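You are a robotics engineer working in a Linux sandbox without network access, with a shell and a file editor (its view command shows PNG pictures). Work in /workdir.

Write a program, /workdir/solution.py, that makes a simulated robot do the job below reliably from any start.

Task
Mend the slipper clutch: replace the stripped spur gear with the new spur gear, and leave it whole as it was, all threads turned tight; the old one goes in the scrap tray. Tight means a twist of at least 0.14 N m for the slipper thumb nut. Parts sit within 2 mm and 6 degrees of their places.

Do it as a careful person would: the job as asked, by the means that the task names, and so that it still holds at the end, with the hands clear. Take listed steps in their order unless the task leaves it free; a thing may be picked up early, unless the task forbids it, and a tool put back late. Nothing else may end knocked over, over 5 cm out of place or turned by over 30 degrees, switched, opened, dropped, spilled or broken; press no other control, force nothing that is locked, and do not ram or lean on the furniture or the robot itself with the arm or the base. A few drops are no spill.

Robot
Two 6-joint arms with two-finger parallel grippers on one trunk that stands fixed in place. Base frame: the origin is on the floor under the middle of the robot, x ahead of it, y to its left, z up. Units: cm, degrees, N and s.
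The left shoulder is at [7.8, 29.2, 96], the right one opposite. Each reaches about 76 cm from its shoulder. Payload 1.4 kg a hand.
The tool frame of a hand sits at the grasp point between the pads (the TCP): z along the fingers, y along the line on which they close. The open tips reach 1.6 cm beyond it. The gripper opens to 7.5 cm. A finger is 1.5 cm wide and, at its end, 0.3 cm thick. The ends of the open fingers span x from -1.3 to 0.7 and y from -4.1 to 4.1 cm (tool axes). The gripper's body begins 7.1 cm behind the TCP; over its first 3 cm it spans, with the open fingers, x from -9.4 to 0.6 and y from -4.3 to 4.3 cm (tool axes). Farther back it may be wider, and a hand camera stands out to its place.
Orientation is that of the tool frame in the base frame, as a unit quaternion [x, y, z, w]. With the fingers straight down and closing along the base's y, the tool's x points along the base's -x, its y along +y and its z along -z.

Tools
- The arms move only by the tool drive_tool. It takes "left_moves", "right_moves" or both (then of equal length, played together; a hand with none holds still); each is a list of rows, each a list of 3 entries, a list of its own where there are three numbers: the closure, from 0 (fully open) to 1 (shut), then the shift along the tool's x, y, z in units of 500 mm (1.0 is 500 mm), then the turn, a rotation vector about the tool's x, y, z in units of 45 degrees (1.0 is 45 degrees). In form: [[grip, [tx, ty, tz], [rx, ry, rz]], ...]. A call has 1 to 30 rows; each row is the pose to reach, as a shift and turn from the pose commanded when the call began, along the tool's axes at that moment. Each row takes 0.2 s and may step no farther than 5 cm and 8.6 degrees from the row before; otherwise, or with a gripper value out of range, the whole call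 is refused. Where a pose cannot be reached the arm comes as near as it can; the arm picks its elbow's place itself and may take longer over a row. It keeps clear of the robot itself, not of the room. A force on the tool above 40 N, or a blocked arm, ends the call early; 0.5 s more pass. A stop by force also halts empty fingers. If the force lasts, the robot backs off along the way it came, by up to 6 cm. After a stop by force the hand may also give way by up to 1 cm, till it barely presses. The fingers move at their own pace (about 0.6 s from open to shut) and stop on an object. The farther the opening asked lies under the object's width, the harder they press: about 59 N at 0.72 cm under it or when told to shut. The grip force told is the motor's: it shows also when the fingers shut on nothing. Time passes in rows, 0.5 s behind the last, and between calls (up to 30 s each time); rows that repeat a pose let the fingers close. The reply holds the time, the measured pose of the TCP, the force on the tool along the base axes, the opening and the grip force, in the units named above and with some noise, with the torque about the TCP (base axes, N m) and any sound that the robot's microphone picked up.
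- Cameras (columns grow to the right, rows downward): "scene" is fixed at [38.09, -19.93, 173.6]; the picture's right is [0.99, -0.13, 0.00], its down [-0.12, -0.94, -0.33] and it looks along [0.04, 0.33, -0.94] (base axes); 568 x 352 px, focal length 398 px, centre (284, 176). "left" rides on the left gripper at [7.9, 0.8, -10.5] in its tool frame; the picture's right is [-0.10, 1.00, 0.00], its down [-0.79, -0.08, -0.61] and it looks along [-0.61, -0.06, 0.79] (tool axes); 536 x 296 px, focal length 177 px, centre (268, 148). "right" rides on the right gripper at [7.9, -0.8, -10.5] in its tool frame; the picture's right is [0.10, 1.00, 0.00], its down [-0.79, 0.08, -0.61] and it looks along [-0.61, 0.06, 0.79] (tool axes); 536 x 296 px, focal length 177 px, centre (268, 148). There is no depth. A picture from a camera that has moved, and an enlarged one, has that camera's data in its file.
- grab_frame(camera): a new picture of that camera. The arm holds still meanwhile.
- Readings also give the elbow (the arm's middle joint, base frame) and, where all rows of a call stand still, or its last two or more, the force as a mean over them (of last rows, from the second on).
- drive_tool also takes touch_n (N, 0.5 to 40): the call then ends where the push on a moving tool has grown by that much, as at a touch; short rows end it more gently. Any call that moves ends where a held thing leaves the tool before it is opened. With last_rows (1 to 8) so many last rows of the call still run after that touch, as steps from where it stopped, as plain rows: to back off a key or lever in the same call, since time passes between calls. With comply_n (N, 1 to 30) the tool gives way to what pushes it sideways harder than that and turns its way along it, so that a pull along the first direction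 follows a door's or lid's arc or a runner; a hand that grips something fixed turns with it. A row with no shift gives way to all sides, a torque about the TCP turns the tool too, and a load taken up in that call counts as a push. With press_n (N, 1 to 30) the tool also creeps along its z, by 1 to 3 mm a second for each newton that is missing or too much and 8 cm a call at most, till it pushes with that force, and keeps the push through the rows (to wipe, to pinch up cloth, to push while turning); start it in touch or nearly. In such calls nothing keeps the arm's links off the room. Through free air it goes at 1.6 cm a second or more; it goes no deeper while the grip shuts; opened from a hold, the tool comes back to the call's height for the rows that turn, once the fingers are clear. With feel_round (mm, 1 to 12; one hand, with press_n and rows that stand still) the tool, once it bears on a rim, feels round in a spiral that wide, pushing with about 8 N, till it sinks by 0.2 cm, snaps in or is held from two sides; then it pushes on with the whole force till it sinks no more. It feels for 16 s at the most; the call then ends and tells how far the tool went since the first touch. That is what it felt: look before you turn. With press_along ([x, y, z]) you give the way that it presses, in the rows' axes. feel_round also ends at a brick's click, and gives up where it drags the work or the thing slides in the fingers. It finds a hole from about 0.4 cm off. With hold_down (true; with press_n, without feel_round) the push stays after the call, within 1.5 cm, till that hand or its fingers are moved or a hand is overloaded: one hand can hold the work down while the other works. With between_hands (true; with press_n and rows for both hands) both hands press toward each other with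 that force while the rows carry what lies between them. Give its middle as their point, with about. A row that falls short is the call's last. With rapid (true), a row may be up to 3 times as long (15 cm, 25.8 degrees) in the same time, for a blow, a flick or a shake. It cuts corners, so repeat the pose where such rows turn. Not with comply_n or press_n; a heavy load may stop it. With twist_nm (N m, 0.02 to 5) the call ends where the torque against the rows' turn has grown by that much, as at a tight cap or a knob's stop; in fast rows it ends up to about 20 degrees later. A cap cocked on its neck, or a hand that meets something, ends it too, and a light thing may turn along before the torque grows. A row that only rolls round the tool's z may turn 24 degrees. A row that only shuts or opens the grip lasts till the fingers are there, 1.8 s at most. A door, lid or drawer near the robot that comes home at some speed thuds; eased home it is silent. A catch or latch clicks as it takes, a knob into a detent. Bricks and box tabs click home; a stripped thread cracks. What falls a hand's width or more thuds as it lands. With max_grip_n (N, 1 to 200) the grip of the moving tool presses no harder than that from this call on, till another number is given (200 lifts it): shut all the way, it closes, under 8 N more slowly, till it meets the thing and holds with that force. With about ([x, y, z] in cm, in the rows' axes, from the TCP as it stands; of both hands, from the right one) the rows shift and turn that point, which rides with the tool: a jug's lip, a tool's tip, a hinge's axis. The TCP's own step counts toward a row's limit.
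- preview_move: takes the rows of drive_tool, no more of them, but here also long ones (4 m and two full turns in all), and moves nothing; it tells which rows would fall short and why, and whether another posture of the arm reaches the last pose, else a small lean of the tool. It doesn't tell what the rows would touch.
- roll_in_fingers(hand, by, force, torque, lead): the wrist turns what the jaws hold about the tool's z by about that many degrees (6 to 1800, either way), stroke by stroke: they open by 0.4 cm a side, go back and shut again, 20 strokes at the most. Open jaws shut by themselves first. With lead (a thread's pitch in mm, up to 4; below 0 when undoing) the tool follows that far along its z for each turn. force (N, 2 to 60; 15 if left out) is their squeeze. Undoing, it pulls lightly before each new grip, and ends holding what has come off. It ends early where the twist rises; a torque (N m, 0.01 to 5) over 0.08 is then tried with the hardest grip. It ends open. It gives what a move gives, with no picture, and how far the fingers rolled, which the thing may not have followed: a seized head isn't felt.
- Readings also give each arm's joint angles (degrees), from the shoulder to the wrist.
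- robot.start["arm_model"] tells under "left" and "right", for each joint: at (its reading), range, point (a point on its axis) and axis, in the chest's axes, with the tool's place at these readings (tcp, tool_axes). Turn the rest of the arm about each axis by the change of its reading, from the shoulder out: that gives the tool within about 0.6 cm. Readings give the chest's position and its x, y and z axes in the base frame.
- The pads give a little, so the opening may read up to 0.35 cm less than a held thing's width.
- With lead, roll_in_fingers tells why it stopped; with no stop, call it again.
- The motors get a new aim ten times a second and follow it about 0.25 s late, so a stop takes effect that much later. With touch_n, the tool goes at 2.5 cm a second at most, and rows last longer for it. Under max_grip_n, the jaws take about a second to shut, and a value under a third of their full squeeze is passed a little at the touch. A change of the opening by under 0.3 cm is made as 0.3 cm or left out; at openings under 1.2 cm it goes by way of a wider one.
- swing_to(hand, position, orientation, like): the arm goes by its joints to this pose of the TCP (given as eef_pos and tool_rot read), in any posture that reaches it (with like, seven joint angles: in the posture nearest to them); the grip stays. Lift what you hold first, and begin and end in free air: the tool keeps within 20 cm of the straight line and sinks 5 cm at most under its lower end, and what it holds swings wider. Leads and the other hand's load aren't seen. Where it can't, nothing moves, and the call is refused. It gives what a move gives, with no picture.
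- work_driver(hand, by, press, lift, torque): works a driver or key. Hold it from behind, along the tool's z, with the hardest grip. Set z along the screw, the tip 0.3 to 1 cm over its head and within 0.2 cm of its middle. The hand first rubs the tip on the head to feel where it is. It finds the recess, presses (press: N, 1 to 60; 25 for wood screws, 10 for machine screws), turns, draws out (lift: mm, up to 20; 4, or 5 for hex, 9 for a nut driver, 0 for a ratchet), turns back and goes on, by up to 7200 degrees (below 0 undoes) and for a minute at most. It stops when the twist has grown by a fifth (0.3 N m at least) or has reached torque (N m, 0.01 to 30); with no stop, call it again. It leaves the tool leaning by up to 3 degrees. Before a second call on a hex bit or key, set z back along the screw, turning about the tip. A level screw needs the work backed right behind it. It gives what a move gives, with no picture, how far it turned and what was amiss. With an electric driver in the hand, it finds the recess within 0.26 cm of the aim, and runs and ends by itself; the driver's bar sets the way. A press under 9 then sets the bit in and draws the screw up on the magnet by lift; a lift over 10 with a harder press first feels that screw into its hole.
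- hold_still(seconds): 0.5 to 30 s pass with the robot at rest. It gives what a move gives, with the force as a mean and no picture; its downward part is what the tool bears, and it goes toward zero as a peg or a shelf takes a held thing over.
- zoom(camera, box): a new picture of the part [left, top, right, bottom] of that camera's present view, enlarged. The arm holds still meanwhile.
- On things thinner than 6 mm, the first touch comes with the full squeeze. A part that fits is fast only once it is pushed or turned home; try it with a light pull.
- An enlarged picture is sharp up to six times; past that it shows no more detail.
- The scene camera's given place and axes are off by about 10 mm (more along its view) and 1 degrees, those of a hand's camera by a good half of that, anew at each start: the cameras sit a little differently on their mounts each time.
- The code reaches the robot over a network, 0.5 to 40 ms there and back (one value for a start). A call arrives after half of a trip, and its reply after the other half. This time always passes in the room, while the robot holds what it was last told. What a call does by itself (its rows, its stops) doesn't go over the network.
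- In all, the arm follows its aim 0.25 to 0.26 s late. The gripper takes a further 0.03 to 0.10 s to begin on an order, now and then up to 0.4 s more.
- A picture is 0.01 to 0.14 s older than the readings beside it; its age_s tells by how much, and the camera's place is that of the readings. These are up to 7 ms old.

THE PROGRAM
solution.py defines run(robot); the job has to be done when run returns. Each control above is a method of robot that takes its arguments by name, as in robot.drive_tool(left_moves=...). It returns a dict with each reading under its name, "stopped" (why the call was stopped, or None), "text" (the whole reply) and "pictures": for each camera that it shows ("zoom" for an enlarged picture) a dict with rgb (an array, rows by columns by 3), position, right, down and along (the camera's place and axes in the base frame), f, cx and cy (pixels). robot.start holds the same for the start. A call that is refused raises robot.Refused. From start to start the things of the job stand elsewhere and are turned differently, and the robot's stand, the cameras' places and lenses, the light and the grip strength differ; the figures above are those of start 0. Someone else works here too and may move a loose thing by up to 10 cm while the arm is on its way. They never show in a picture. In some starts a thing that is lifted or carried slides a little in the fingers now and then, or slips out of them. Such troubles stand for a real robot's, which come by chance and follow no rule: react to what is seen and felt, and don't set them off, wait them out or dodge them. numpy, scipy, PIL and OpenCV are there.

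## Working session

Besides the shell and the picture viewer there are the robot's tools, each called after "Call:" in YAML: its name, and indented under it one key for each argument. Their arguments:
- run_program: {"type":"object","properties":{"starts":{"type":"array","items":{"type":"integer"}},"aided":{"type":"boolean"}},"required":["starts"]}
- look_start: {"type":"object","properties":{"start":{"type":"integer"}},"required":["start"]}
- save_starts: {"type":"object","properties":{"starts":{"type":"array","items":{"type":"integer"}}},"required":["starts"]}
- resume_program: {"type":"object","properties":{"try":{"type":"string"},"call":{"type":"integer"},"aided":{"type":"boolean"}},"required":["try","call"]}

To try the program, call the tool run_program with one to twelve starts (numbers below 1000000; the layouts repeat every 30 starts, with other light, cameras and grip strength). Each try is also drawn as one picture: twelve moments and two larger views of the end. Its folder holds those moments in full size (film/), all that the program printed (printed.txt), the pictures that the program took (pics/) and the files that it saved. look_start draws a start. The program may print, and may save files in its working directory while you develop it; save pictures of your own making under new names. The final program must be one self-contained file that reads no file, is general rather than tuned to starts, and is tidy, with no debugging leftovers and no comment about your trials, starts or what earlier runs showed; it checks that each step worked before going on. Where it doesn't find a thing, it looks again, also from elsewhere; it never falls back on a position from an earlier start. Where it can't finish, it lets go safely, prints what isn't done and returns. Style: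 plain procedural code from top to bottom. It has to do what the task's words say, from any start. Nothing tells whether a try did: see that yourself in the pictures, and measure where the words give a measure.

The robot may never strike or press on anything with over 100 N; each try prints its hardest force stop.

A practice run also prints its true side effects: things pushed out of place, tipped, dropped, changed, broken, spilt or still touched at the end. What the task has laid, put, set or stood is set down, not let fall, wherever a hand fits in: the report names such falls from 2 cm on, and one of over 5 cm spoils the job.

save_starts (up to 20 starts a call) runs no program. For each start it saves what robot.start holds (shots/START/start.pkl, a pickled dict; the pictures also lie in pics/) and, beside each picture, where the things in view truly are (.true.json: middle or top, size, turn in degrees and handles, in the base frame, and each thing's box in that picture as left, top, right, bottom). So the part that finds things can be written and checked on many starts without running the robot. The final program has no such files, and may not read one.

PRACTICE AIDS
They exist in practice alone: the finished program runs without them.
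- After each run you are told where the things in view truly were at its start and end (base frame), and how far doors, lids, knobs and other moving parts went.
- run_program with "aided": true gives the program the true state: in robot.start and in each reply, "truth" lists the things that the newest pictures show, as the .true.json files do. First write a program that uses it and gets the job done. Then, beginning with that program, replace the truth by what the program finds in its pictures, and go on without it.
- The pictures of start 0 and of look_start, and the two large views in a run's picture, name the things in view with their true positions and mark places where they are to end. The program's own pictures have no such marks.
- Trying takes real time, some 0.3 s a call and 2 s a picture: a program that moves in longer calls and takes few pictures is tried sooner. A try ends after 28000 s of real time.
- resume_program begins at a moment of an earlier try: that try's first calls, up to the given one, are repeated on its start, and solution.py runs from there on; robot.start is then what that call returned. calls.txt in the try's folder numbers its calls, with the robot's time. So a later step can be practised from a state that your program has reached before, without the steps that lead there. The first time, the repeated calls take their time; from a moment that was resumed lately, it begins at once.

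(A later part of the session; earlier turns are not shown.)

```bash
cd /workdir && ls && wc -l src/*.py && cat src/_head.py src/a_geom.py src/b_arm.py
```

```text
build.py
dev
mont.py
pics
runs
shots
solution.py
src
src_bak_020
start0
    7 src/_head.py
   49 src/a_geom.py
  204 src/b_arm.py
  217 src/c_vision.py
   98 src/d_look.py
  118 src/e_parts.py
  194 src/f_room.py
  275 src/g_find.py
  218 src/h_handle.py
  283 src/i_clutch.py
  120 src/j_run.py
 1783 total
import cv2
import numpy as np
from numpy.linalg import inv, norm
from scipy import ndimage
from scipy.optimize import least_squares
from scipy.spatial.transform import Rotation

# ---------------------------------------------------------------- geometry

def turn(vector):
    """Rotation matrix of a rotation vector (radians)."""
    return cv2.Rodrigues(np.asarray(vector, float))[0]


def turn_vector(matrix):
    return Rotation.from_matrix(matrix).as_rotvec()


def yaw_matrix(degrees):
    return turn([0, 0, np.radians(degrees)])


def frame(position=(0, 0, 0), rotation=np.eye(3)):
    pose = np.eye(4)
    pose[:3, :3] = rotation
    pose[:3, 3] = position
    return pose


def carry(pose, points):
    """Points of a frame, seen from the frame in which its pose is given."""
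    return np.asarray(points, float) @ pose[:3, :3].T + pose[:3, 3]


def nudged(pose, step):
    """A pose shifted by step[:3] and turned about its own origin by step[3:]."""
    return frame(pose[:3, 3] + step[:3], turn(step[3:]) @ pose[:3, :3])


def gap(goal, pose):
    """The step that leads from pose to goal."""
    return np.r_[goal[:3, 3] - pose[:3, 3], turn_vector(goal[:3, :3] @ pose[:3, :3].T)]


def wrap(value, period):
    return (value + period / 2) % period - period / 2


def unit(vectors):
    return vectors / (np.linalg.norm(vectors, axis=-1, keepdims=True) + 1e-12)


def bearing(vector):
    return np.degrees(np.arctan2(vector[1], vector[0]))



# ---------------------------------------------------------------- the arms
# Poses are true tool poses in the mat frame: origin in the middle of the mat's top, x from the
# gearbox toward the motor, z up. The motors read a little off; the offset is learnt from pictures.

JOINTS = [0, 1, 3, 4, 5, 6]
FRICTION = np.radians([0.3, 0.9, 0.55, 0.62, 0.55, 0.33])
DROOP = np.radians([0, 0.2, 0.05, 0.1, 0, 0])
FULL_OPENING = 7.5
DOUBTS = np.r_[[0.03] * 6, [0.02] * 4, [0.5] * 3, [0.02] * 3, [2.0] * 3, 0.01, 0.01, 0.06]
PLAY = np.radians([0.18, 0.05, 0.05, 0.08, 0.1, 0.1])

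job = {}


def call(name, **arguments):
    reply = getattr(job["robot"], name)(**arguments)
    job["readings"].update(reply)
    return reply


def reading(arm, name):
    return np.array(job["readings"][arm["side"] + "_" + name], float)


def finger_gap(arm):
    return float(reading(arm, "gripper_width"))


def read_pose(arm):
    return frame(reading(arm, "eef_pos"), Rotation.from_quat(reading(arm, "tool_rot")).as_matrix())


def read_angles(arm):
    return solve_angles(arm, read_pose(arm), np.radians(reading(arm, "joint angles")[JOINTS]), 0)[0]


def forget_offsets(arm):
    arm.update(offsets=np.zeros(len(DOUBTS) + 6), spread=np.diag(np.r_[DOUBTS, PLAY] ** 2))


def make_arm(side):
    start = job["robot"].start
    model = start["arm_model"][side]
    chest = frame(start["chest position"], np.array(start["chest axes"], float).T)
    u, _, vt = np.linalg.svd(np.array(model["tool_axes"], float).T)
    arm = {"side": side, "axes": unit(np.array(model["axis"], float)[JOINTS]) @ chest[:3, :3].T,
           "points": carry(chest, np.array(model["point"])[JOINTS]), "zero": np.radians(model["at"])[JOINTS],
           "limits": np.radians(model["range"])[JOINTS].T, "tool": chest @ frame(model["tcp"], u @ vt),
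           "opening": FULL_OPENING, "holds": None, "calibrated": False}
    forget_offsets(arm)
    arm["aim"] = read_angles(arm)
    arm["lens"] = make_view(start["pictures"][side])
    arm["eye"] = inv(read_pose(arm)) @ arm["lens"]["claimed"]
    return arm


def forward(arm, angles):
    """The tool pose that the motors read at these joint angles, and its change with each joint."""
    link, axes, points = frame(), [], []
    for axis, point, change in zip(arm["axes"], arm["points"], angles - arm["zero"]):
        axes.append(link[:3, :3] @ axis)
        points.append(carry(link, point))
        rotation = turn(axis * change)
        link = link @ frame(point - rotation @ point, rotation)
    pose = link @ arm["tool"]
    return pose, np.hstack([np.cross(axes, pose[:3, 3] - points), axes]).T


def offset_terms(pose, slopes):
    """How joint offsets, sag, the hand's seat, the mat's place and joint play shift the tool."""
    terms = np.zeros((6, len(DOUBTS) + 6))
    terms[:, :6] = terms[:, 22:] = slopes
    terms[:, 6:10] = slopes[:, 1:5] * slopes[2, 1:5] / 30
    terms[:3, 10:13] = terms[3:, 13:16] = pose[:3, :3]
    terms[:, 16:22] = np.eye(6)
    terms[:3, 19:22] = np.cross(np.eye(3), pose[:3, 3] - job["mat"][:3, 3]).T
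    return terms


def true_pose(arm, angles=None):
    pose, slopes = forward(arm, read_angles(arm) if angles is None else angles)
    return inv(job["mat"]) @ nudged(pose, offset_terms(pose, slopes) @ arm["offsets"])


def learn_offsets(arm, seen):
    """Kalman update of the offsets with a tool pose that a picture gave."""
    pose, slopes = forward(arm, read_angles(arm))
    terms, spread = offset_terms(pose, slopes), arm["spread"]
    spread[22:], spread[:, 22:] = 0, 0
    spread += np.diag(np.r_[0.01 * DOUBTS, PLAY] ** 2)
    arm["offsets"][22:] = 0
    noise = np.diag(np.r_[[0.015] * 3, [0.001] * 3] ** 2)
    gain = spread @ terms.T @ inv(terms @ spread @ terms.T + noise)
    arm["offsets"] += gain @ (gap(job["mat"] @ seen, pose) - terms @ arm["offsets"])
    arm["spread"] = spread - gain @ terms @ spread


def solve_angles(arm, goal, angles, corrected=1):
    """Joint angles for a pose in the base frame, and whether they reach it."""
    for _ in range(25):
        pose, slopes = forward(arm, angles)
        miss = gap(goal, nudged(pose, offset_terms(pose, slopes) @ arm["offsets"]) if corrected else pose)
        if norm(miss[:3]) + 20 * norm(miss[3:]) < 0.003:
            return angles, True
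        step = np.linalg.solve(slopes.T @ slopes + 1e-5 * np.eye(6), slopes.T @ miss)
        angles = angles + step * min(1, 0.4 / np.abs(step).max())
    return angles, False


def joint_room(arm, angles):
    """Degrees left to the nearest joint limit."""
    return np.degrees(min((angles - arm["limits"][0]).min(), (arm["limits"][1] - angles).min()))


def hand_pose(place, heading, tilt):
    """Fingers down and closing level, leaning forward by tilt along this heading."""
    return frame(place, yaw_matrix(heading) @ turn([0, -np.radians(tilt), 0]) @ np.diag([-1.0, 1, -1]))


def row_shares(way, step):
    """How far along a way each row goes, slowly at both ends."""
    count = int(np.ceil(max(norm(way[:3]) / step, np.degrees(norm(way[3:])) / 5.5, 1)))
    shares = np.array([0.4] + [1.0] * count + [0.4]) if count > 1 else np.ones(2)
    return np.cumsum(shares) / shares.sum()


def between(start, goal, step):
    """Poses on the straight way from start (left out) to goal."""
    way = gap(goal, start)
    return [nudged(start, way * share) for share in row_shares(way, step)]


def joint_path(arm, poses):
    """The present joint angles and those of these poses, or None if one is out of reach."""
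    path = [read_angles(arm)]
    for pose in poses:
        angles, reached = solve_angles(arm, job["mat"] @ pose, path[-1])
        if not reached or joint_room(arm, angles) < min(0.7, joint_room(arm, path[0]) - 0.3):
            return None
        path.append(angles)
    return path


def tool_row(arm, step):
    return [1 - arm["opening"] / FULL_OPENING, (step[:3, 3] / 50).tolist(),
            (np.degrees(turn_vector(step[:3, :3])) / 45).tolist()]


def send(arm, aims, **options):
    """Play rows of joint angles as tool rows, in as many calls as it takes. Tells why they were stopped."""
    rows = [arm["aim"]]
    for aim in aims:
        way = gap(forward(arm, aim)[0], forward(arm, rows[-1])[0])
        parts = int(max(norm(way[:3]) / 4.6, np.degrees(norm(way[3:])) / 8.2)) + 1
        rows += list(np.linspace(rows[-1], aim, parts + 1)[1:])
    for first in range(1, len(rows), 30):
        origin = inv(forward(arm, arm["aim"])[0])
        moves = [tool_row(arm, origin @ forward(arm, aim)[0]) for aim in rows[first:first + 30]]
        reply = call("drive_tool", **{arm["side"] + "_moves": moves}, **options)
        arm["aim"] = rows[first:first + 30][-1]
        stopped = reply["stopped"] or next((key for key in reply if "out of reach" in key), None)
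        if stopped:
            say("STOPPED", stopped) if "torque" not in stopped else None  #D
            arm["aim"] = read_angles(arm)
            return stopped
    return None


def check_stop(arm, stopped):
    """Raise a setback if the held part has left the fingers or the move was cut short."""
    if arm["holds"] and abs(finger_gap(arm) - WIDTHS[arm["holds"][0]]) > 0.4:
        job["dropped"], arm["holds"] = arm["holds"][0], None
        raise RuntimeError("the %s slipped out of the fingers" % job["dropped"])
    if stopped:
        raise RuntimeError("the %s arm was stopped: %s" % (arm["side"], stopped))


def drive(arm, path, **options):
    """Go along a path of joint angles, each joint's aim ahead of it by its friction. Tells of a stop by twist."""
    if path is None:
        raise RuntimeError("the %s arm cannot reach where it has to go" % arm["side"])
    lead, aims = np.clip(arm["aim"] + DROOP - path[0], -FRICTION, FRICTION), []
    for before, angles in zip(path, path[1:]):
        lead = np.clip(lead + 30 * (angles - before), -FRICTION, FRICTION)
        aims.append(np.clip(angles + lead - DROOP, arm["limits"][0] + 0.002, arm["limits"][1] - 0.002))
    stopped = send(arm, aims, **options)
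    job.setdefault("moves", []).append((arm["side"], path, aims, read_angles(arm), stopped))  #D
    check_stop(arm, None if "twist_nm" in options else stopped)
    return stopped


def move(arm, goal, step=2.5):
    drive(arm, joint_path(arm, between(true_pose(arm), goal, step)))


def relax(arm):
    """Aim at where the joints are, so that none of them is about to slip."""
    check_stop(arm, send(arm, [read_angles(arm) - DROOP]))


def set_fingers(arm, opening, **options):
    arm["opening"] = float(np.clip(opening, 0, FULL_OPENING))
    send(arm, [arm["aim"]], **options)
```

```bash
cd /workdir && cat src/c_vision.py src/d_look.py src/e_parts.py
```

```text
# ---------------------------------------------------------------- pictures

def make_view(picture):
    """A picture with its lens data and the camera pose that the motors claim."""
    axes = np.array([picture["right"], picture["down"], picture["along"]], float).T
    u, _, vt = np.linalg.svd(axes)
    rgb = np.asarray(picture["rgb"])[..., :3]
    return {"rgb": rgb, "f": picture["f"], "centre": np.array([picture["cx"], picture["cy"]], float),
            "claimed": frame(picture["position"], u @ vt),
            "soft": cv2.GaussianBlur(16 * np.sqrt(rgb.astype(np.float32) + 6), (0, 0), 0.8)}


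def project(view, points, camera=None):
    local = carry(inv(view["pose"] if camera is None else camera), points)
    return view["centre"] + view["f"] * local[..., :2] / np.maximum(local[..., 2:], 0.1)


def on_level(view, pixels, height):
    """Where the rays through these pixels meet the level plane at this height."""
    flat = (np.asarray(pixels, float) - view["centre"]) / view["f"]
    rays = np.concatenate([flat, np.ones_like(flat[..., :1])], -1) @ view["pose"][:3, :3].T
    eye = view["pose"][:3, 3]
    return eye + rays * (height - eye[2]) / np.minimum(rays[..., 2:], -1e-3)


def sample(image, pixels):
    """Image values at a two-dimensional array of pixel places."""
    grid = (pixels - 0.5).astype(np.float32)
    return cv2.remap(image, grid[..., 0], grid[..., 1], cv2.INTER_LINEAR, borderMode=cv2.BORDER_REPLICATE)


def in_picture(view, pixels, margin=2):
    rows, columns = view["rgb"].shape[:2]
    return np.all((pixels > margin) & (pixels < np.array([columns, rows]) - margin), -1)


def colour_mask(view, name):
    """The pixels of one colour. "bluish" is the mat with its bright lines, "mat" its ground alone."""
    smooth = cv2.GaussianBlur(view["rgb"].astype(np.float32), (0, 0), 1.0) + 1
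    r, g, b = smooth[..., 0], smooth[..., 1], smooth[..., 2]
    bluish = (b > 1.08 * r) & (g > 1.04 * r) & (r > 0.36 * b) & (g > 0.6 * b) & (b > 0.93 * g) & (b > 35)
    mat = bluish & (b > 1.22 * r) & (g > 1.14 * r) & (b > 60)
    level = np.percentile(g[mat], 70) if mat.sum() > 500 else 180.0
    low, high = smooth.min(-1), smooth.max(-1)
    return {"bluish": bluish, "mat": mat & (g > 0.5 * level),
            "nut": (r < 0.42 * b) & (g < 0.68 * b) & (b > 40),
            "plate": (b < 0.42 * r) & (g > 0.55 * r) & (g < 1.02 * r) & (r > 45),
            "spring": (g > 1.35 * r) & (g > 1.15 * b) & (g > 25),
            "tray": (g < 0.52 * r) & (b < 0.58 * r) & (r > 50),
            "new gear": (low > 0.8 * high) & (low > min(0.95 * level, 205)) & (r > 0.88 * b),
            "old gear": (low > 0.62 * high) & (high < 0.8 * level) & ~mat}[name]


# ---------------------------------------------------------------- camera pose from the mat's grid

def grid_line_points(view):
    """Rays to the middles of the bright lines on the mat, their directions and their strengths."""
    rgb = view["rgb"]
    light = np.log(rgb[..., 0].astype(np.float32) * 0.6 + rgb[..., 1].astype(np.float32) * 0.4 + 8)
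    gx, gy, xx, xy, yy = [ndimage.gaussian_filter(light, 1.2, order=order)
                          for order in ((0, 1), (1, 0), (0, 2), (1, 1), (2, 0))]
    root = np.sqrt((xx - yy) ** 2 / 4 + xy ** 2)
    across, along = (xx + yy) / 2 - root, (xx + yy) / 2 + root
    angle = 0.5 * np.arctan2(2 * xy, xx - yy) + np.pi / 2
    shift = -(gx * np.cos(angle) + gy * np.sin(angle)) / np.minimum(across, -1e-6)
    du, dv = shift * np.cos(angle), shift * np.sin(angle)
    good = (across < -0.003) & (np.abs(along) < -0.45 * across) & (np.abs(du) < 0.55) & (np.abs(dv) < 0.55)
    good &= ndimage.binary_erosion(colour_mask(view, "bluish"), iterations=3)
    weight = np.maximum(-across, 0) ** 2
    angle = 0.5 * np.arctan2(ndimage.gaussian_filter(weight * np.sin(2 * angle), 1.5),
                             ndimage.gaussian_filter(weight * np.cos(2 * angle), 1.5))[good]
    v, u = np.nonzero(good)
    flat = (np.c_[u + 0.5 + du[good], v + 0.5 + dv[good]] - view["centre"]) / view["f"]
    return np.c_[flat, np.ones(len(u))], np.c_[-np.sin(angle), np.cos(angle), np.zeros(len(u))], -across[good]


def line_bearings(rays, directions, rotation):
    normals = np.cross(rays, directions) @ rotation.T
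    return np.arctan2(normals[:, 0], -normals[:, 1])


def square_up(rays, directions, rotation):
    """Turn the camera until the lines run along the mat's axes."""
    for spread in np.radians([8, 8, 5, 5, 3, 3, 2, 2, 2]):
        angles = line_bearings(rays, directions, rotation)
        error = wrap(angles, np.pi / 2)
        slope = np.array([wrap(line_bearings(rays, directions, turn(1e-4 * axis) @ rotation) - angles, np.pi) / 1e-4
                          for axis in np.eye(3)]).T
        weight = 1 / (1 + (error / spread) ** 2) ** 2 / (1 + 0.3 * np.sum(slope ** 2, 1))
        normal = slope.T @ (slope * weight[:, None]) + 1e-3 * np.eye(3)
        rotation = turn(-np.linalg.solve(normal, slope.T @ (weight * error))) @ rotation
    return rotation


def grid_pose(view, guess, height_doubt=1.5):
    """Camera pose in the mat frame from the 1 cm and 5 cm lines, or None if too few are seen."""
    rays, directions, strength = grid_line_points(view)
    steep = (unit(rays) @ guess[:3, :3].T)[:, 2] < -0.33
    if steep.sum() < 300:
        return None
    rays, directions, strength = rays[steep], directions[steep], strength[steep]
    rotation = square_up(rays, directions, guess[:3, :3])
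    angles = line_bearings(rays, directions, rotation)
    straight = np.abs(wrap(angles, np.pi / 2)) < np.radians(7)
    rays, strength = rays[straight], strength[straight]
    family = (np.abs(wrap(angles[straight], np.pi)) < np.pi / 4).astype(int)
    if min(family.sum(), (1 - family).sum()) < 100:
        return None
    each = np.arange(len(rays))
    world = rays @ rotation.T
    spots = world[:, :2] / -world[:, 2:]
    spread = np.sum((spots - np.median(spots, 0)) ** 2, 1)
    weight = np.exp(-spread * guess[2, 3] ** 2 / 98)
    heights = guess[2, 3] + np.arange(-height_doubt, height_doubt, 0.03)
    waves = [np.exp(2j * np.pi * np.outer(heights, spots[family == k, k])) @ weight[family == k] for k in (0, 1)]
    best = np.argmax(np.abs(waves[0]) + np.abs(waves[1]))
    place = np.r_[[-np.angle(wave[best]) / (2 * np.pi) for wave in waves], heights[best]]
    for width, span in ((0.15, 7), (0.12, 10), (0.08, 15), (0.05, 30), (0.03, 50), (0.03, 50), (0.02, 50), (0.02, 50)):
        world = rays @ rotation.T
        spots = world[:, :2] / -world[:, 2:]
        cross = spots[each, family]
        error = wrap(place[family] + place[2] * cross, 1.0)
        slope = np.zeros((len(rays), 6))
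        slope[each, family] = 1
        slope[:, 2] = cross
        for k in range(3):
            moved = np.cross(np.eye(3)[k], world)
            slope[:, 3 + k] = place[2] * (moved[each, family] + cross * moved[:, 2]) / -world[:, 2]
        weight = np.exp(-spread * place[2] ** 2 / (2 * span ** 2)) / (1 + (error / width) ** 2) ** 2
        weight /= 1 + np.sum(spots ** 2, 1)
        normal = slope.T @ (slope * weight[:, None]) + 1e-6 * np.eye(6)
        step = -np.linalg.solve(normal, slope.T @ (weight * error))
        place, rotation = place + step[:3], turn(step[3:]) @ rotation
    fits = np.abs(error) < 0.08
    if fits.mean() < 0.65 or 0.03 * np.sqrt(np.diag(inv(normal))[:3].max()) > 0.06:
        return None
    number = np.round(place[family] + place[2] * cross).astype(int) % 5
    for k in (0, 1):
        bold = np.array([strength[fits & (family == k) & (number == j)].sum()
                         / (np.sum(fits & (family == k) & (number == j)) + 20) for j in range(5)])
        clear = np.sort(bold)[-1] > 1.4 * np.sort(bold)[-2]
        place[k] = guess[k, 3] + wrap(place[k] - np.argmax(bold) - guess[k, 3], 5 if clear else 1)
    return frame(place, rotation)


# ---------------------------------------------------------------- fitting outlines to edges

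def outline_pixels(view, outline, camera=None):
    """Pixels and unit normals of an outline given as points and tangents."""
    points, tangents = outline
    pixels = project(view, points, camera)
    along = unit(project(view, points + 0.01 * tangents, camera) - pixels)
    return pixels, np.c_[-along[:, 1], along[:, 0]]


def edge_offsets(view, pixels, normals, reach):
    """For each pixel, how far along its normal the nearest strong edge lies, and its strength."""
    steps = np.arange(-reach - 1, reach + 1.01, 0.5)
    strip = sample(view["soft"], pixels[:, None] + steps[None, :, None] * normals[:, None])
    slope = np.linalg.norm(strip[:, 2:] - strip[:, :-2], axis=2) / np.sqrt(3)
    steps = steps[1:-1]
    peaks = (slope[:, 1:-1] >= slope[:, :-2]) & (slope[:, 1:-1] >= slope[:, 2:])
    liking = peaks * np.sqrt(slope[:, 1:-1]) * np.exp(-0.5 * (steps[1:-1] / reach) ** 2)
    best, each = np.argmax(liking, 1) + 1, np.arange(len(pixels))
    before, top, after = slope[each, best - 1], slope[each, best], slope[each, best + 1]
    fine = np.clip(0.5 * (before - after) / np.minimum(before - 2 * top + after, -1e-6), -0.5, 0.5)
    return steps[best] + 0.5 * fine, top * peaks.any(1) * in_picture(view, pixels)


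def edge_map(view, pixels, normals, reach):
    """How well an outline lies on edges, for every shift of up to reach pixels."""
    pad = reach + 1
    gx, gy = [np.pad(cv2.Sobel(view["soft"], cv2.CV_32F, *order) / 8, ((pad, pad), (pad, pad), (0, 0)))
              for order in ((1, 0), (0, 1))]
    xx, xy, yy = (gx * gx).mean(2), (gx * gy).mean(2), (gy * gy).mean(2)
    score = np.zeros((2 * reach + 1, 2 * reach + 1), np.float32)
    seen = in_picture(view, pixels, 0)
    for (u, v), (a, b) in zip(pixels[seen].astype(int), normals[seen]):
        cut = np.s_[v + 1:v + 2 * reach + 2, u + 1:u + 2 * reach + 2]
        across = a * a * xx[cut] + 2 * a * b * xy[cut] + b * b * yy[cut]
        total = xx[cut] + yy[cut]
        score += (across / (total + 1e-3)) ** 4 * total / (total + 12)
    return score / len(pixels)


def best_shift(score):
    score = cv2.GaussianBlur(score, (0, 0), 1.0)
    v, u = np.unravel_index(np.argmax(score), score.shape)
    return np.array([u, v], float) - len(score) // 2, float(score[v, u])


def fit_outline(views, draw, start, doubt, reaches=(5, 3, 2, 2, 1.5), centre=None):
    """Adjust numbers until draw(view, numbers), pixels and normals, lies on edges in all views.

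    Returns the numbers and the share of the outline that found its edge.
    """
    numbers, doubt = np.array(start, float), np.asarray(doubt, float)
    centre = numbers.copy() if centre is None else centre
    for reach in reaches:
        slopes, offsets, strengths = [], [], []
        for view in views:
            pixels, normals = draw(view, numbers)
            offset, strength = edge_offsets(view, pixels, normals, reach)
            slopes.append(np.array([np.sum((draw(view, numbers + 1e-4 * axis)[0] - pixels) * normals, 1) / 1e-4
                                    for axis in np.eye(len(numbers))]).T)
            offsets.append(offset)
            strengths.append(strength)
        slope, offset, strength = np.vstack(slopes), np.concatenate(offsets), np.concatenate(strengths)
        step = np.zeros(len(numbers))
        for width in (reach, reach / 2, reach / 3):
            weight = strength ** 2 / (strength ** 2 + 36) / (1 + ((offset - slope @ step) / width) ** 2) ** 2
            step = np.linalg.solve(slope.T @ (slope * weight[:, None]) + np.diag(doubt ** -2.0),
                                   slope.T @ (weight * offset) + (centre - numbers) / doubt ** 2)
        numbers += step
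    return numbers, float(np.mean((strength > 3) & (np.abs(offset - slope @ step) < 0.9)))



# ---------------------------------------------------------------- looking with a hand's camera

UPPER_MIDDLE = np.array([268, 74])


def line_outline(start, end, count):
    return np.linspace(start, end, count), np.tile(unit(np.subtract(end, start)), (count, 1))


def ring_outline(radius, height, count=48):
    angles = np.arange(count) * 2 * np.pi / count
    ring = np.c_[np.cos(angles), np.sin(angles), np.zeros(count)]
    return radius * ring + [0, 0, height], np.c_[-ring[:, 1], ring[:, 0], ring[:, 2]]


def joined(outlines):
    return [np.vstack([outline[k] for outline in outlines]) for k in (0, 1)]


def finger_outline(side, opening):
    """Edges of one finger's end in the tool frame."""
    y = 0.5165 * opening
    parts = [line_outline([0.62, y + 0.192, 1.4], [0.62, y + 0.451, -0.04], 24),
             line_outline([0.6, y + 0.07, 1.57], [0.6, y + 0.15, 1.57], 6)]
    if opening > 1:
        parts.append(line_outline([0.35, y - 0.09, 1.6], [-0.35, y - 0.09, 1.6], 10))
    return [part * [1, side, 1] for part in joined(parts)]


def enlarged(arm, middle, times):
    """An enlarged picture about a pixel of the hand's camera."""
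    size = np.array(arm["lens"]["rgb"].shape[1::-1])
    corner = np.round(np.clip(middle - size / times / 2, 0, size - size / times))
    box = np.r_[corner, corner + np.floor(size / times)].astype(int).tolist()
    return make_view(call("zoom", camera=arm["side"], box=box)["pictures"]["zoom"])


def pixel_of(arm, point):
    """Where the hand's camera now sees a point of the tool frame."""
    return project(arm["lens"], point, arm["eye"])


def calibrate_eye(arm):
    """Find the camera's true seat on the hand from the open and the shut fingertips."""
    views = []
    for opening in (0, FULL_OPENING):
        set_fingers(arm, opening)
        views.append(dict(enlarged(arm, pixel_of(arm, [0, 0, 1.0]), 3.35), opening=opening))
    eye, step = arm["eye"], np.zeros(6)
    doubt = np.r_[[1.0] * 3, [0.012] * 3]
    tips = np.array([[0.6, -4, 1.57], [0.6, 4, 1.57]])
    seen = [project(views[1], tip, eye)
            + best_shift(edge_map(views[1], *outline_pixels(views[1], finger_outline(side, FULL_OPENING), eye), 70))[0]
            for side, tip in zip((-1, 1), tips)]
    step = least_squares(lambda x: np.r_[np.ravel(project(views[1], tips, nudged(eye, x)) - seen), x / doubt], step).x

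    def draw(view, numbers):
        return outline_pixels(view, joined([finger_outline(side, view["opening"]) for side in (-1, 1)]),
                              nudged(eye, numbers))

    step, share = fit_outline(views, draw, step, doubt, (8, 8, 5, 5, 3, 3, 2, 2), np.zeros(6))
    say("eye", arm["side"], step, share)  #D
    if share > 0.6:
        arm.update(eye=nudged(eye, step), calibrated=True)


def height_doubt(arm):
    terms = offset_terms(*forward(arm, read_angles(arm)))
    return float(np.clip(3 * np.sqrt(terms[2] @ arm["spread"] @ terms[2]), 0.5, 3))


def placed(arm, view):
    """Add to a fresh view of a hand's camera where the camera, the hand and its load are."""
    tool = true_pose(arm)
    view.update(pose=tool @ arm["eye"], tool=tool, opening=finger_gap(arm), load=arm["holds"])
    job.setdefault("views", {})[len(LOG) - 1] = {k: view[k] for k in ("pose", "tool", "opening", "load")}  #D
    return view


def locate(arm):
    """Take a picture of the mat and learn from its grid where the hand truly is. Returns the view."""
    view = enlarged(arm, UPPER_MIDDLE, 2)
    pose = grid_pose(view, true_pose(arm) @ arm["eye"], height_doubt(arm))
    say("locate", arm["side"], None if pose is None else gap(pose @ inv(arm["eye"]), true_pose(arm)) * [1, 1, 1, 57, 57, 57])  #D
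    if pose is not None:
        learn_offsets(arm, pose @ inv(arm["eye"]))
        job.setdefault("looks", []).append((arm["side"], read_angles(arm), pose @ inv(arm["eye"]), len(job.get("moves", []))))  #D
    return placed(arm, view)


def close_view(arm, point, times):
    """An enlarged picture of a point of the mat frame."""
    return placed(arm, enlarged(arm, pixel_of(arm, carry(inv(true_pose(arm)), point)), times))


def wide_view(arm):
    return placed(arm, make_view(call("grab_frame", camera=arm["side"])["pictures"][arm["side"]]))

# ---------------------------------------------------------------- the parts and their outlines
# A part's frame has its origin in the middle of its foot. Solids are (radius, bottom, top).

SOLIDS = {"nut": [(1.02, 0, 1.1)], "spring": [(0.55, 0, 1.3)], "plate": [(1.69, 0, 0.33), (0.89, 0.33, 1.14)],
          "old gear": [(2.59, 0, 0.81)], "new gear": [(2.59, 0, 0.81)],
          "shaft": [(1.7, 6.4, 6.5), (0.295, 6.5, 10.64), (0.225, 10.64, 10.71)]}
BORES = {"nut": 0.32, "plate": 0.35, "old gear": 0.315, "new gear": 0.315}
SPINS = {"spring": np.arange(0, 360, 30), "old gear": np.arange(0, 6.6, 1.67), "new gear": np.arange(0, 6.6, 1.67)}
TEETH, TOOTH_TIP = 54, 2.8
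WIDTHS = {"nut": 2.0, "spring": 1.04, "plate": 1.72, "old gear": 5.2, "new gear": 5.2}
SEATS = {"old gear": 6.5, "new gear": 6.5, "plate": 7.3, "spring": 8.45, "nut": 9.75}
LOOSE_NUT_SEAT = 10.37


def solid_outline(radius, bottom, top, eye, toothed=False):
    if toothed:
        tips, roots = ring_outline(TOOTH_TIP, top, TEETH), ring_outline(radius, top, TEETH)
        flanks = [[part @ yaw_matrix(side * 80 / TEETH) for part in
                   (ring_outline((radius + TOOTH_TIP) / 2, top, TEETH)[0],
                    unit(ring_outline(1, 0, TEETH)[0]) @ yaw_matrix(-20 * side))] for side in (-1, 1)]
        return joined([tips, [part @ yaw_matrix(180 / TEETH) for part in roots]] + flanks)
    count = int(24 + 30 * radius)
    edges = [ring_outline(radius, top, count), ring_outline(radius, bottom, count)]
    for side in (-1, 1):
        edge = yaw_matrix(bearing(eye) + side * np.degrees(np.arccos(min(1, radius / norm(eye[:2])))))[:, 0] * radius
        edges.append(line_outline(edge + [0, 0, bottom], edge + [0, 0, top], int(10 * (top - bottom)) + 1))
    return joined(edges)


def coil_outline(eye):
    radius, wire = 0.455, 0.087
    turns = np.linspace(0, 4, 120)
    line = np.c_[radius * np.cos(2 * np.pi * turns), radius * np.sin(2 * np.pi * turns),
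                 np.interp(turns, [0, 1, 3, 4], [0.08, 0.255, 1.045, 1.22])]
    tangents = unit(np.gradient(line, axis=0))
    across = wire * unit(np.cross(tangents, eye - line))
    points, twice = np.vstack([line + across, line - across]), np.vstack([tangents, tangents])
    rays, offsets = unit(eye - points)[:, None], line[None] - points[:, None]
    ahead = np.sum(offsets * rays, 2)
    free = ~np.any((ahead > 2 * wire) & (np.sum(offsets ** 2, 2) - ahead ** 2 < (0.9 * wire) ** 2), 1)
    return points[free], twice[free]


def part_outline(name, eye):
    if name == "spring":
        return coil_outline(eye)
    edges = [solid_outline(*solid, eye, "gear" in name) for solid in SOLIDS[name]]
    if name in BORES:
        edges.append(ring_outline(BORES[name], SOLIDS[name][-1][2], 36))
    return joined(edges)


def hidden(view, points, things):
    """Which points lie behind the fingers or behind the solids of these (name, pose) things."""
    steps = np.r_[0.05:1:0.05, 1:8:0.12]
    ways = points[:, None] + steps[:, None] * unit(view["pose"][:3, 3] - points)[:, None]
    x, y, z = np.moveaxis(carry(inv(view["tool"]), ways), -1, 0)
    y = np.abs(y) - 0.5165 * view["opening"]
    inside = (z < 1.65) & (x < 0.67) & (x > 0.9 * z - 2.1) & (y > -0.12) & (y < 0.55 - 0.19 * z)
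    for name, pose in things:
        local = carry(inv(pose), ways)
        for radius, bottom, top in SOLIDS[name]:
            inside |= ((np.hypot(local[..., 0], local[..., 1]) < radius - 0.02)
                       & (local[..., 2] > bottom + 0.005) & (local[..., 2] < top - 0.005))
    return inside.any(1)


def seen_outline(view, name, pose, others=()):
    """The edges of a part at this pose that the view can see, in the part's frame."""
    points, tangents = part_outline(name, carry(inv(pose), view["pose"][:3, 3]))
    things = list(others) + ([] if name == "spring" else [(name, pose)])
    free = ~hidden(view, carry(pose, points), things) & in_picture(view, project(view, carry(pose, points)), -20)
    return points[free], tangents[free]


def drawn(view, outline, pose):
    return outline_pixels(view, (carry(pose, outline[0]), outline[1] @ pose[:3, :3].T))


def refine_part(view, name, pose, doubt, others=(), prior=None, reaches=(5, 3, 2, 2)):
    """Fit a part's pose to the edges near it. Returns it, and the share of its outline that was found."""
    outline = seen_outline(view, name, pose, others)
    if len(outline[0]) < 25:
        return pose, 0.0
    centre = np.zeros(6) if prior is None else gap(prior, pose) * [1, 1, 1, 1, 1, 0]
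    step, share = fit_outline([view], lambda _, numbers: drawn(view, outline, nudged(pose, numbers)),
                              np.zeros(6), doubt, reaches, centre)
    return nudged(pose, step), share


def search_part(view, name, poses, reach, others=(), level=True):
    """Shift each of these poses across the view to where it fits best; the best come first."""
    found = []
    for pose in poses:
        outline = seen_outline(view, name, pose, others)
        if len(outline[0]) < 25:
            continue
        shift, score = best_shift(edge_map(view, *drawn(view, outline, pose), reach))
        top = carry(pose, [0, 0, SOLIDS[name][-1][2]])
        if level:
            moved = on_level(view, project(view, top) + shift, top[2]) - top
        else:
            moved = view["pose"][:3, :2] @ shift * carry(inv(view["pose"]), top)[2] / view["f"]
        found.append((score, frame(moved) @ pose))
    return [pose for _, pose in sorted(found, key=lambda each: -each[0])]


def spun(name, pose):
    return [pose @ frame(rotation=yaw_matrix(spin)) for spin in SPINS.get(name, [0])]


def fit_resting(view, name, place, reach=40, others=()):
    """The pose of an upright part that stands at about this place."""
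    doubt = [1, 1, 0.003, 0.0005, 0.0005, 0.3 if name in SPINS else 1e-4]
    fits = [refine_part(view, name, pose, doubt, others)
            for pose in search_part(view, name, spun(name, frame(place)), reach, others)[:2]]
    return max(fits, key=lambda fit: fit[1], default=(frame(place), 0.0))
```

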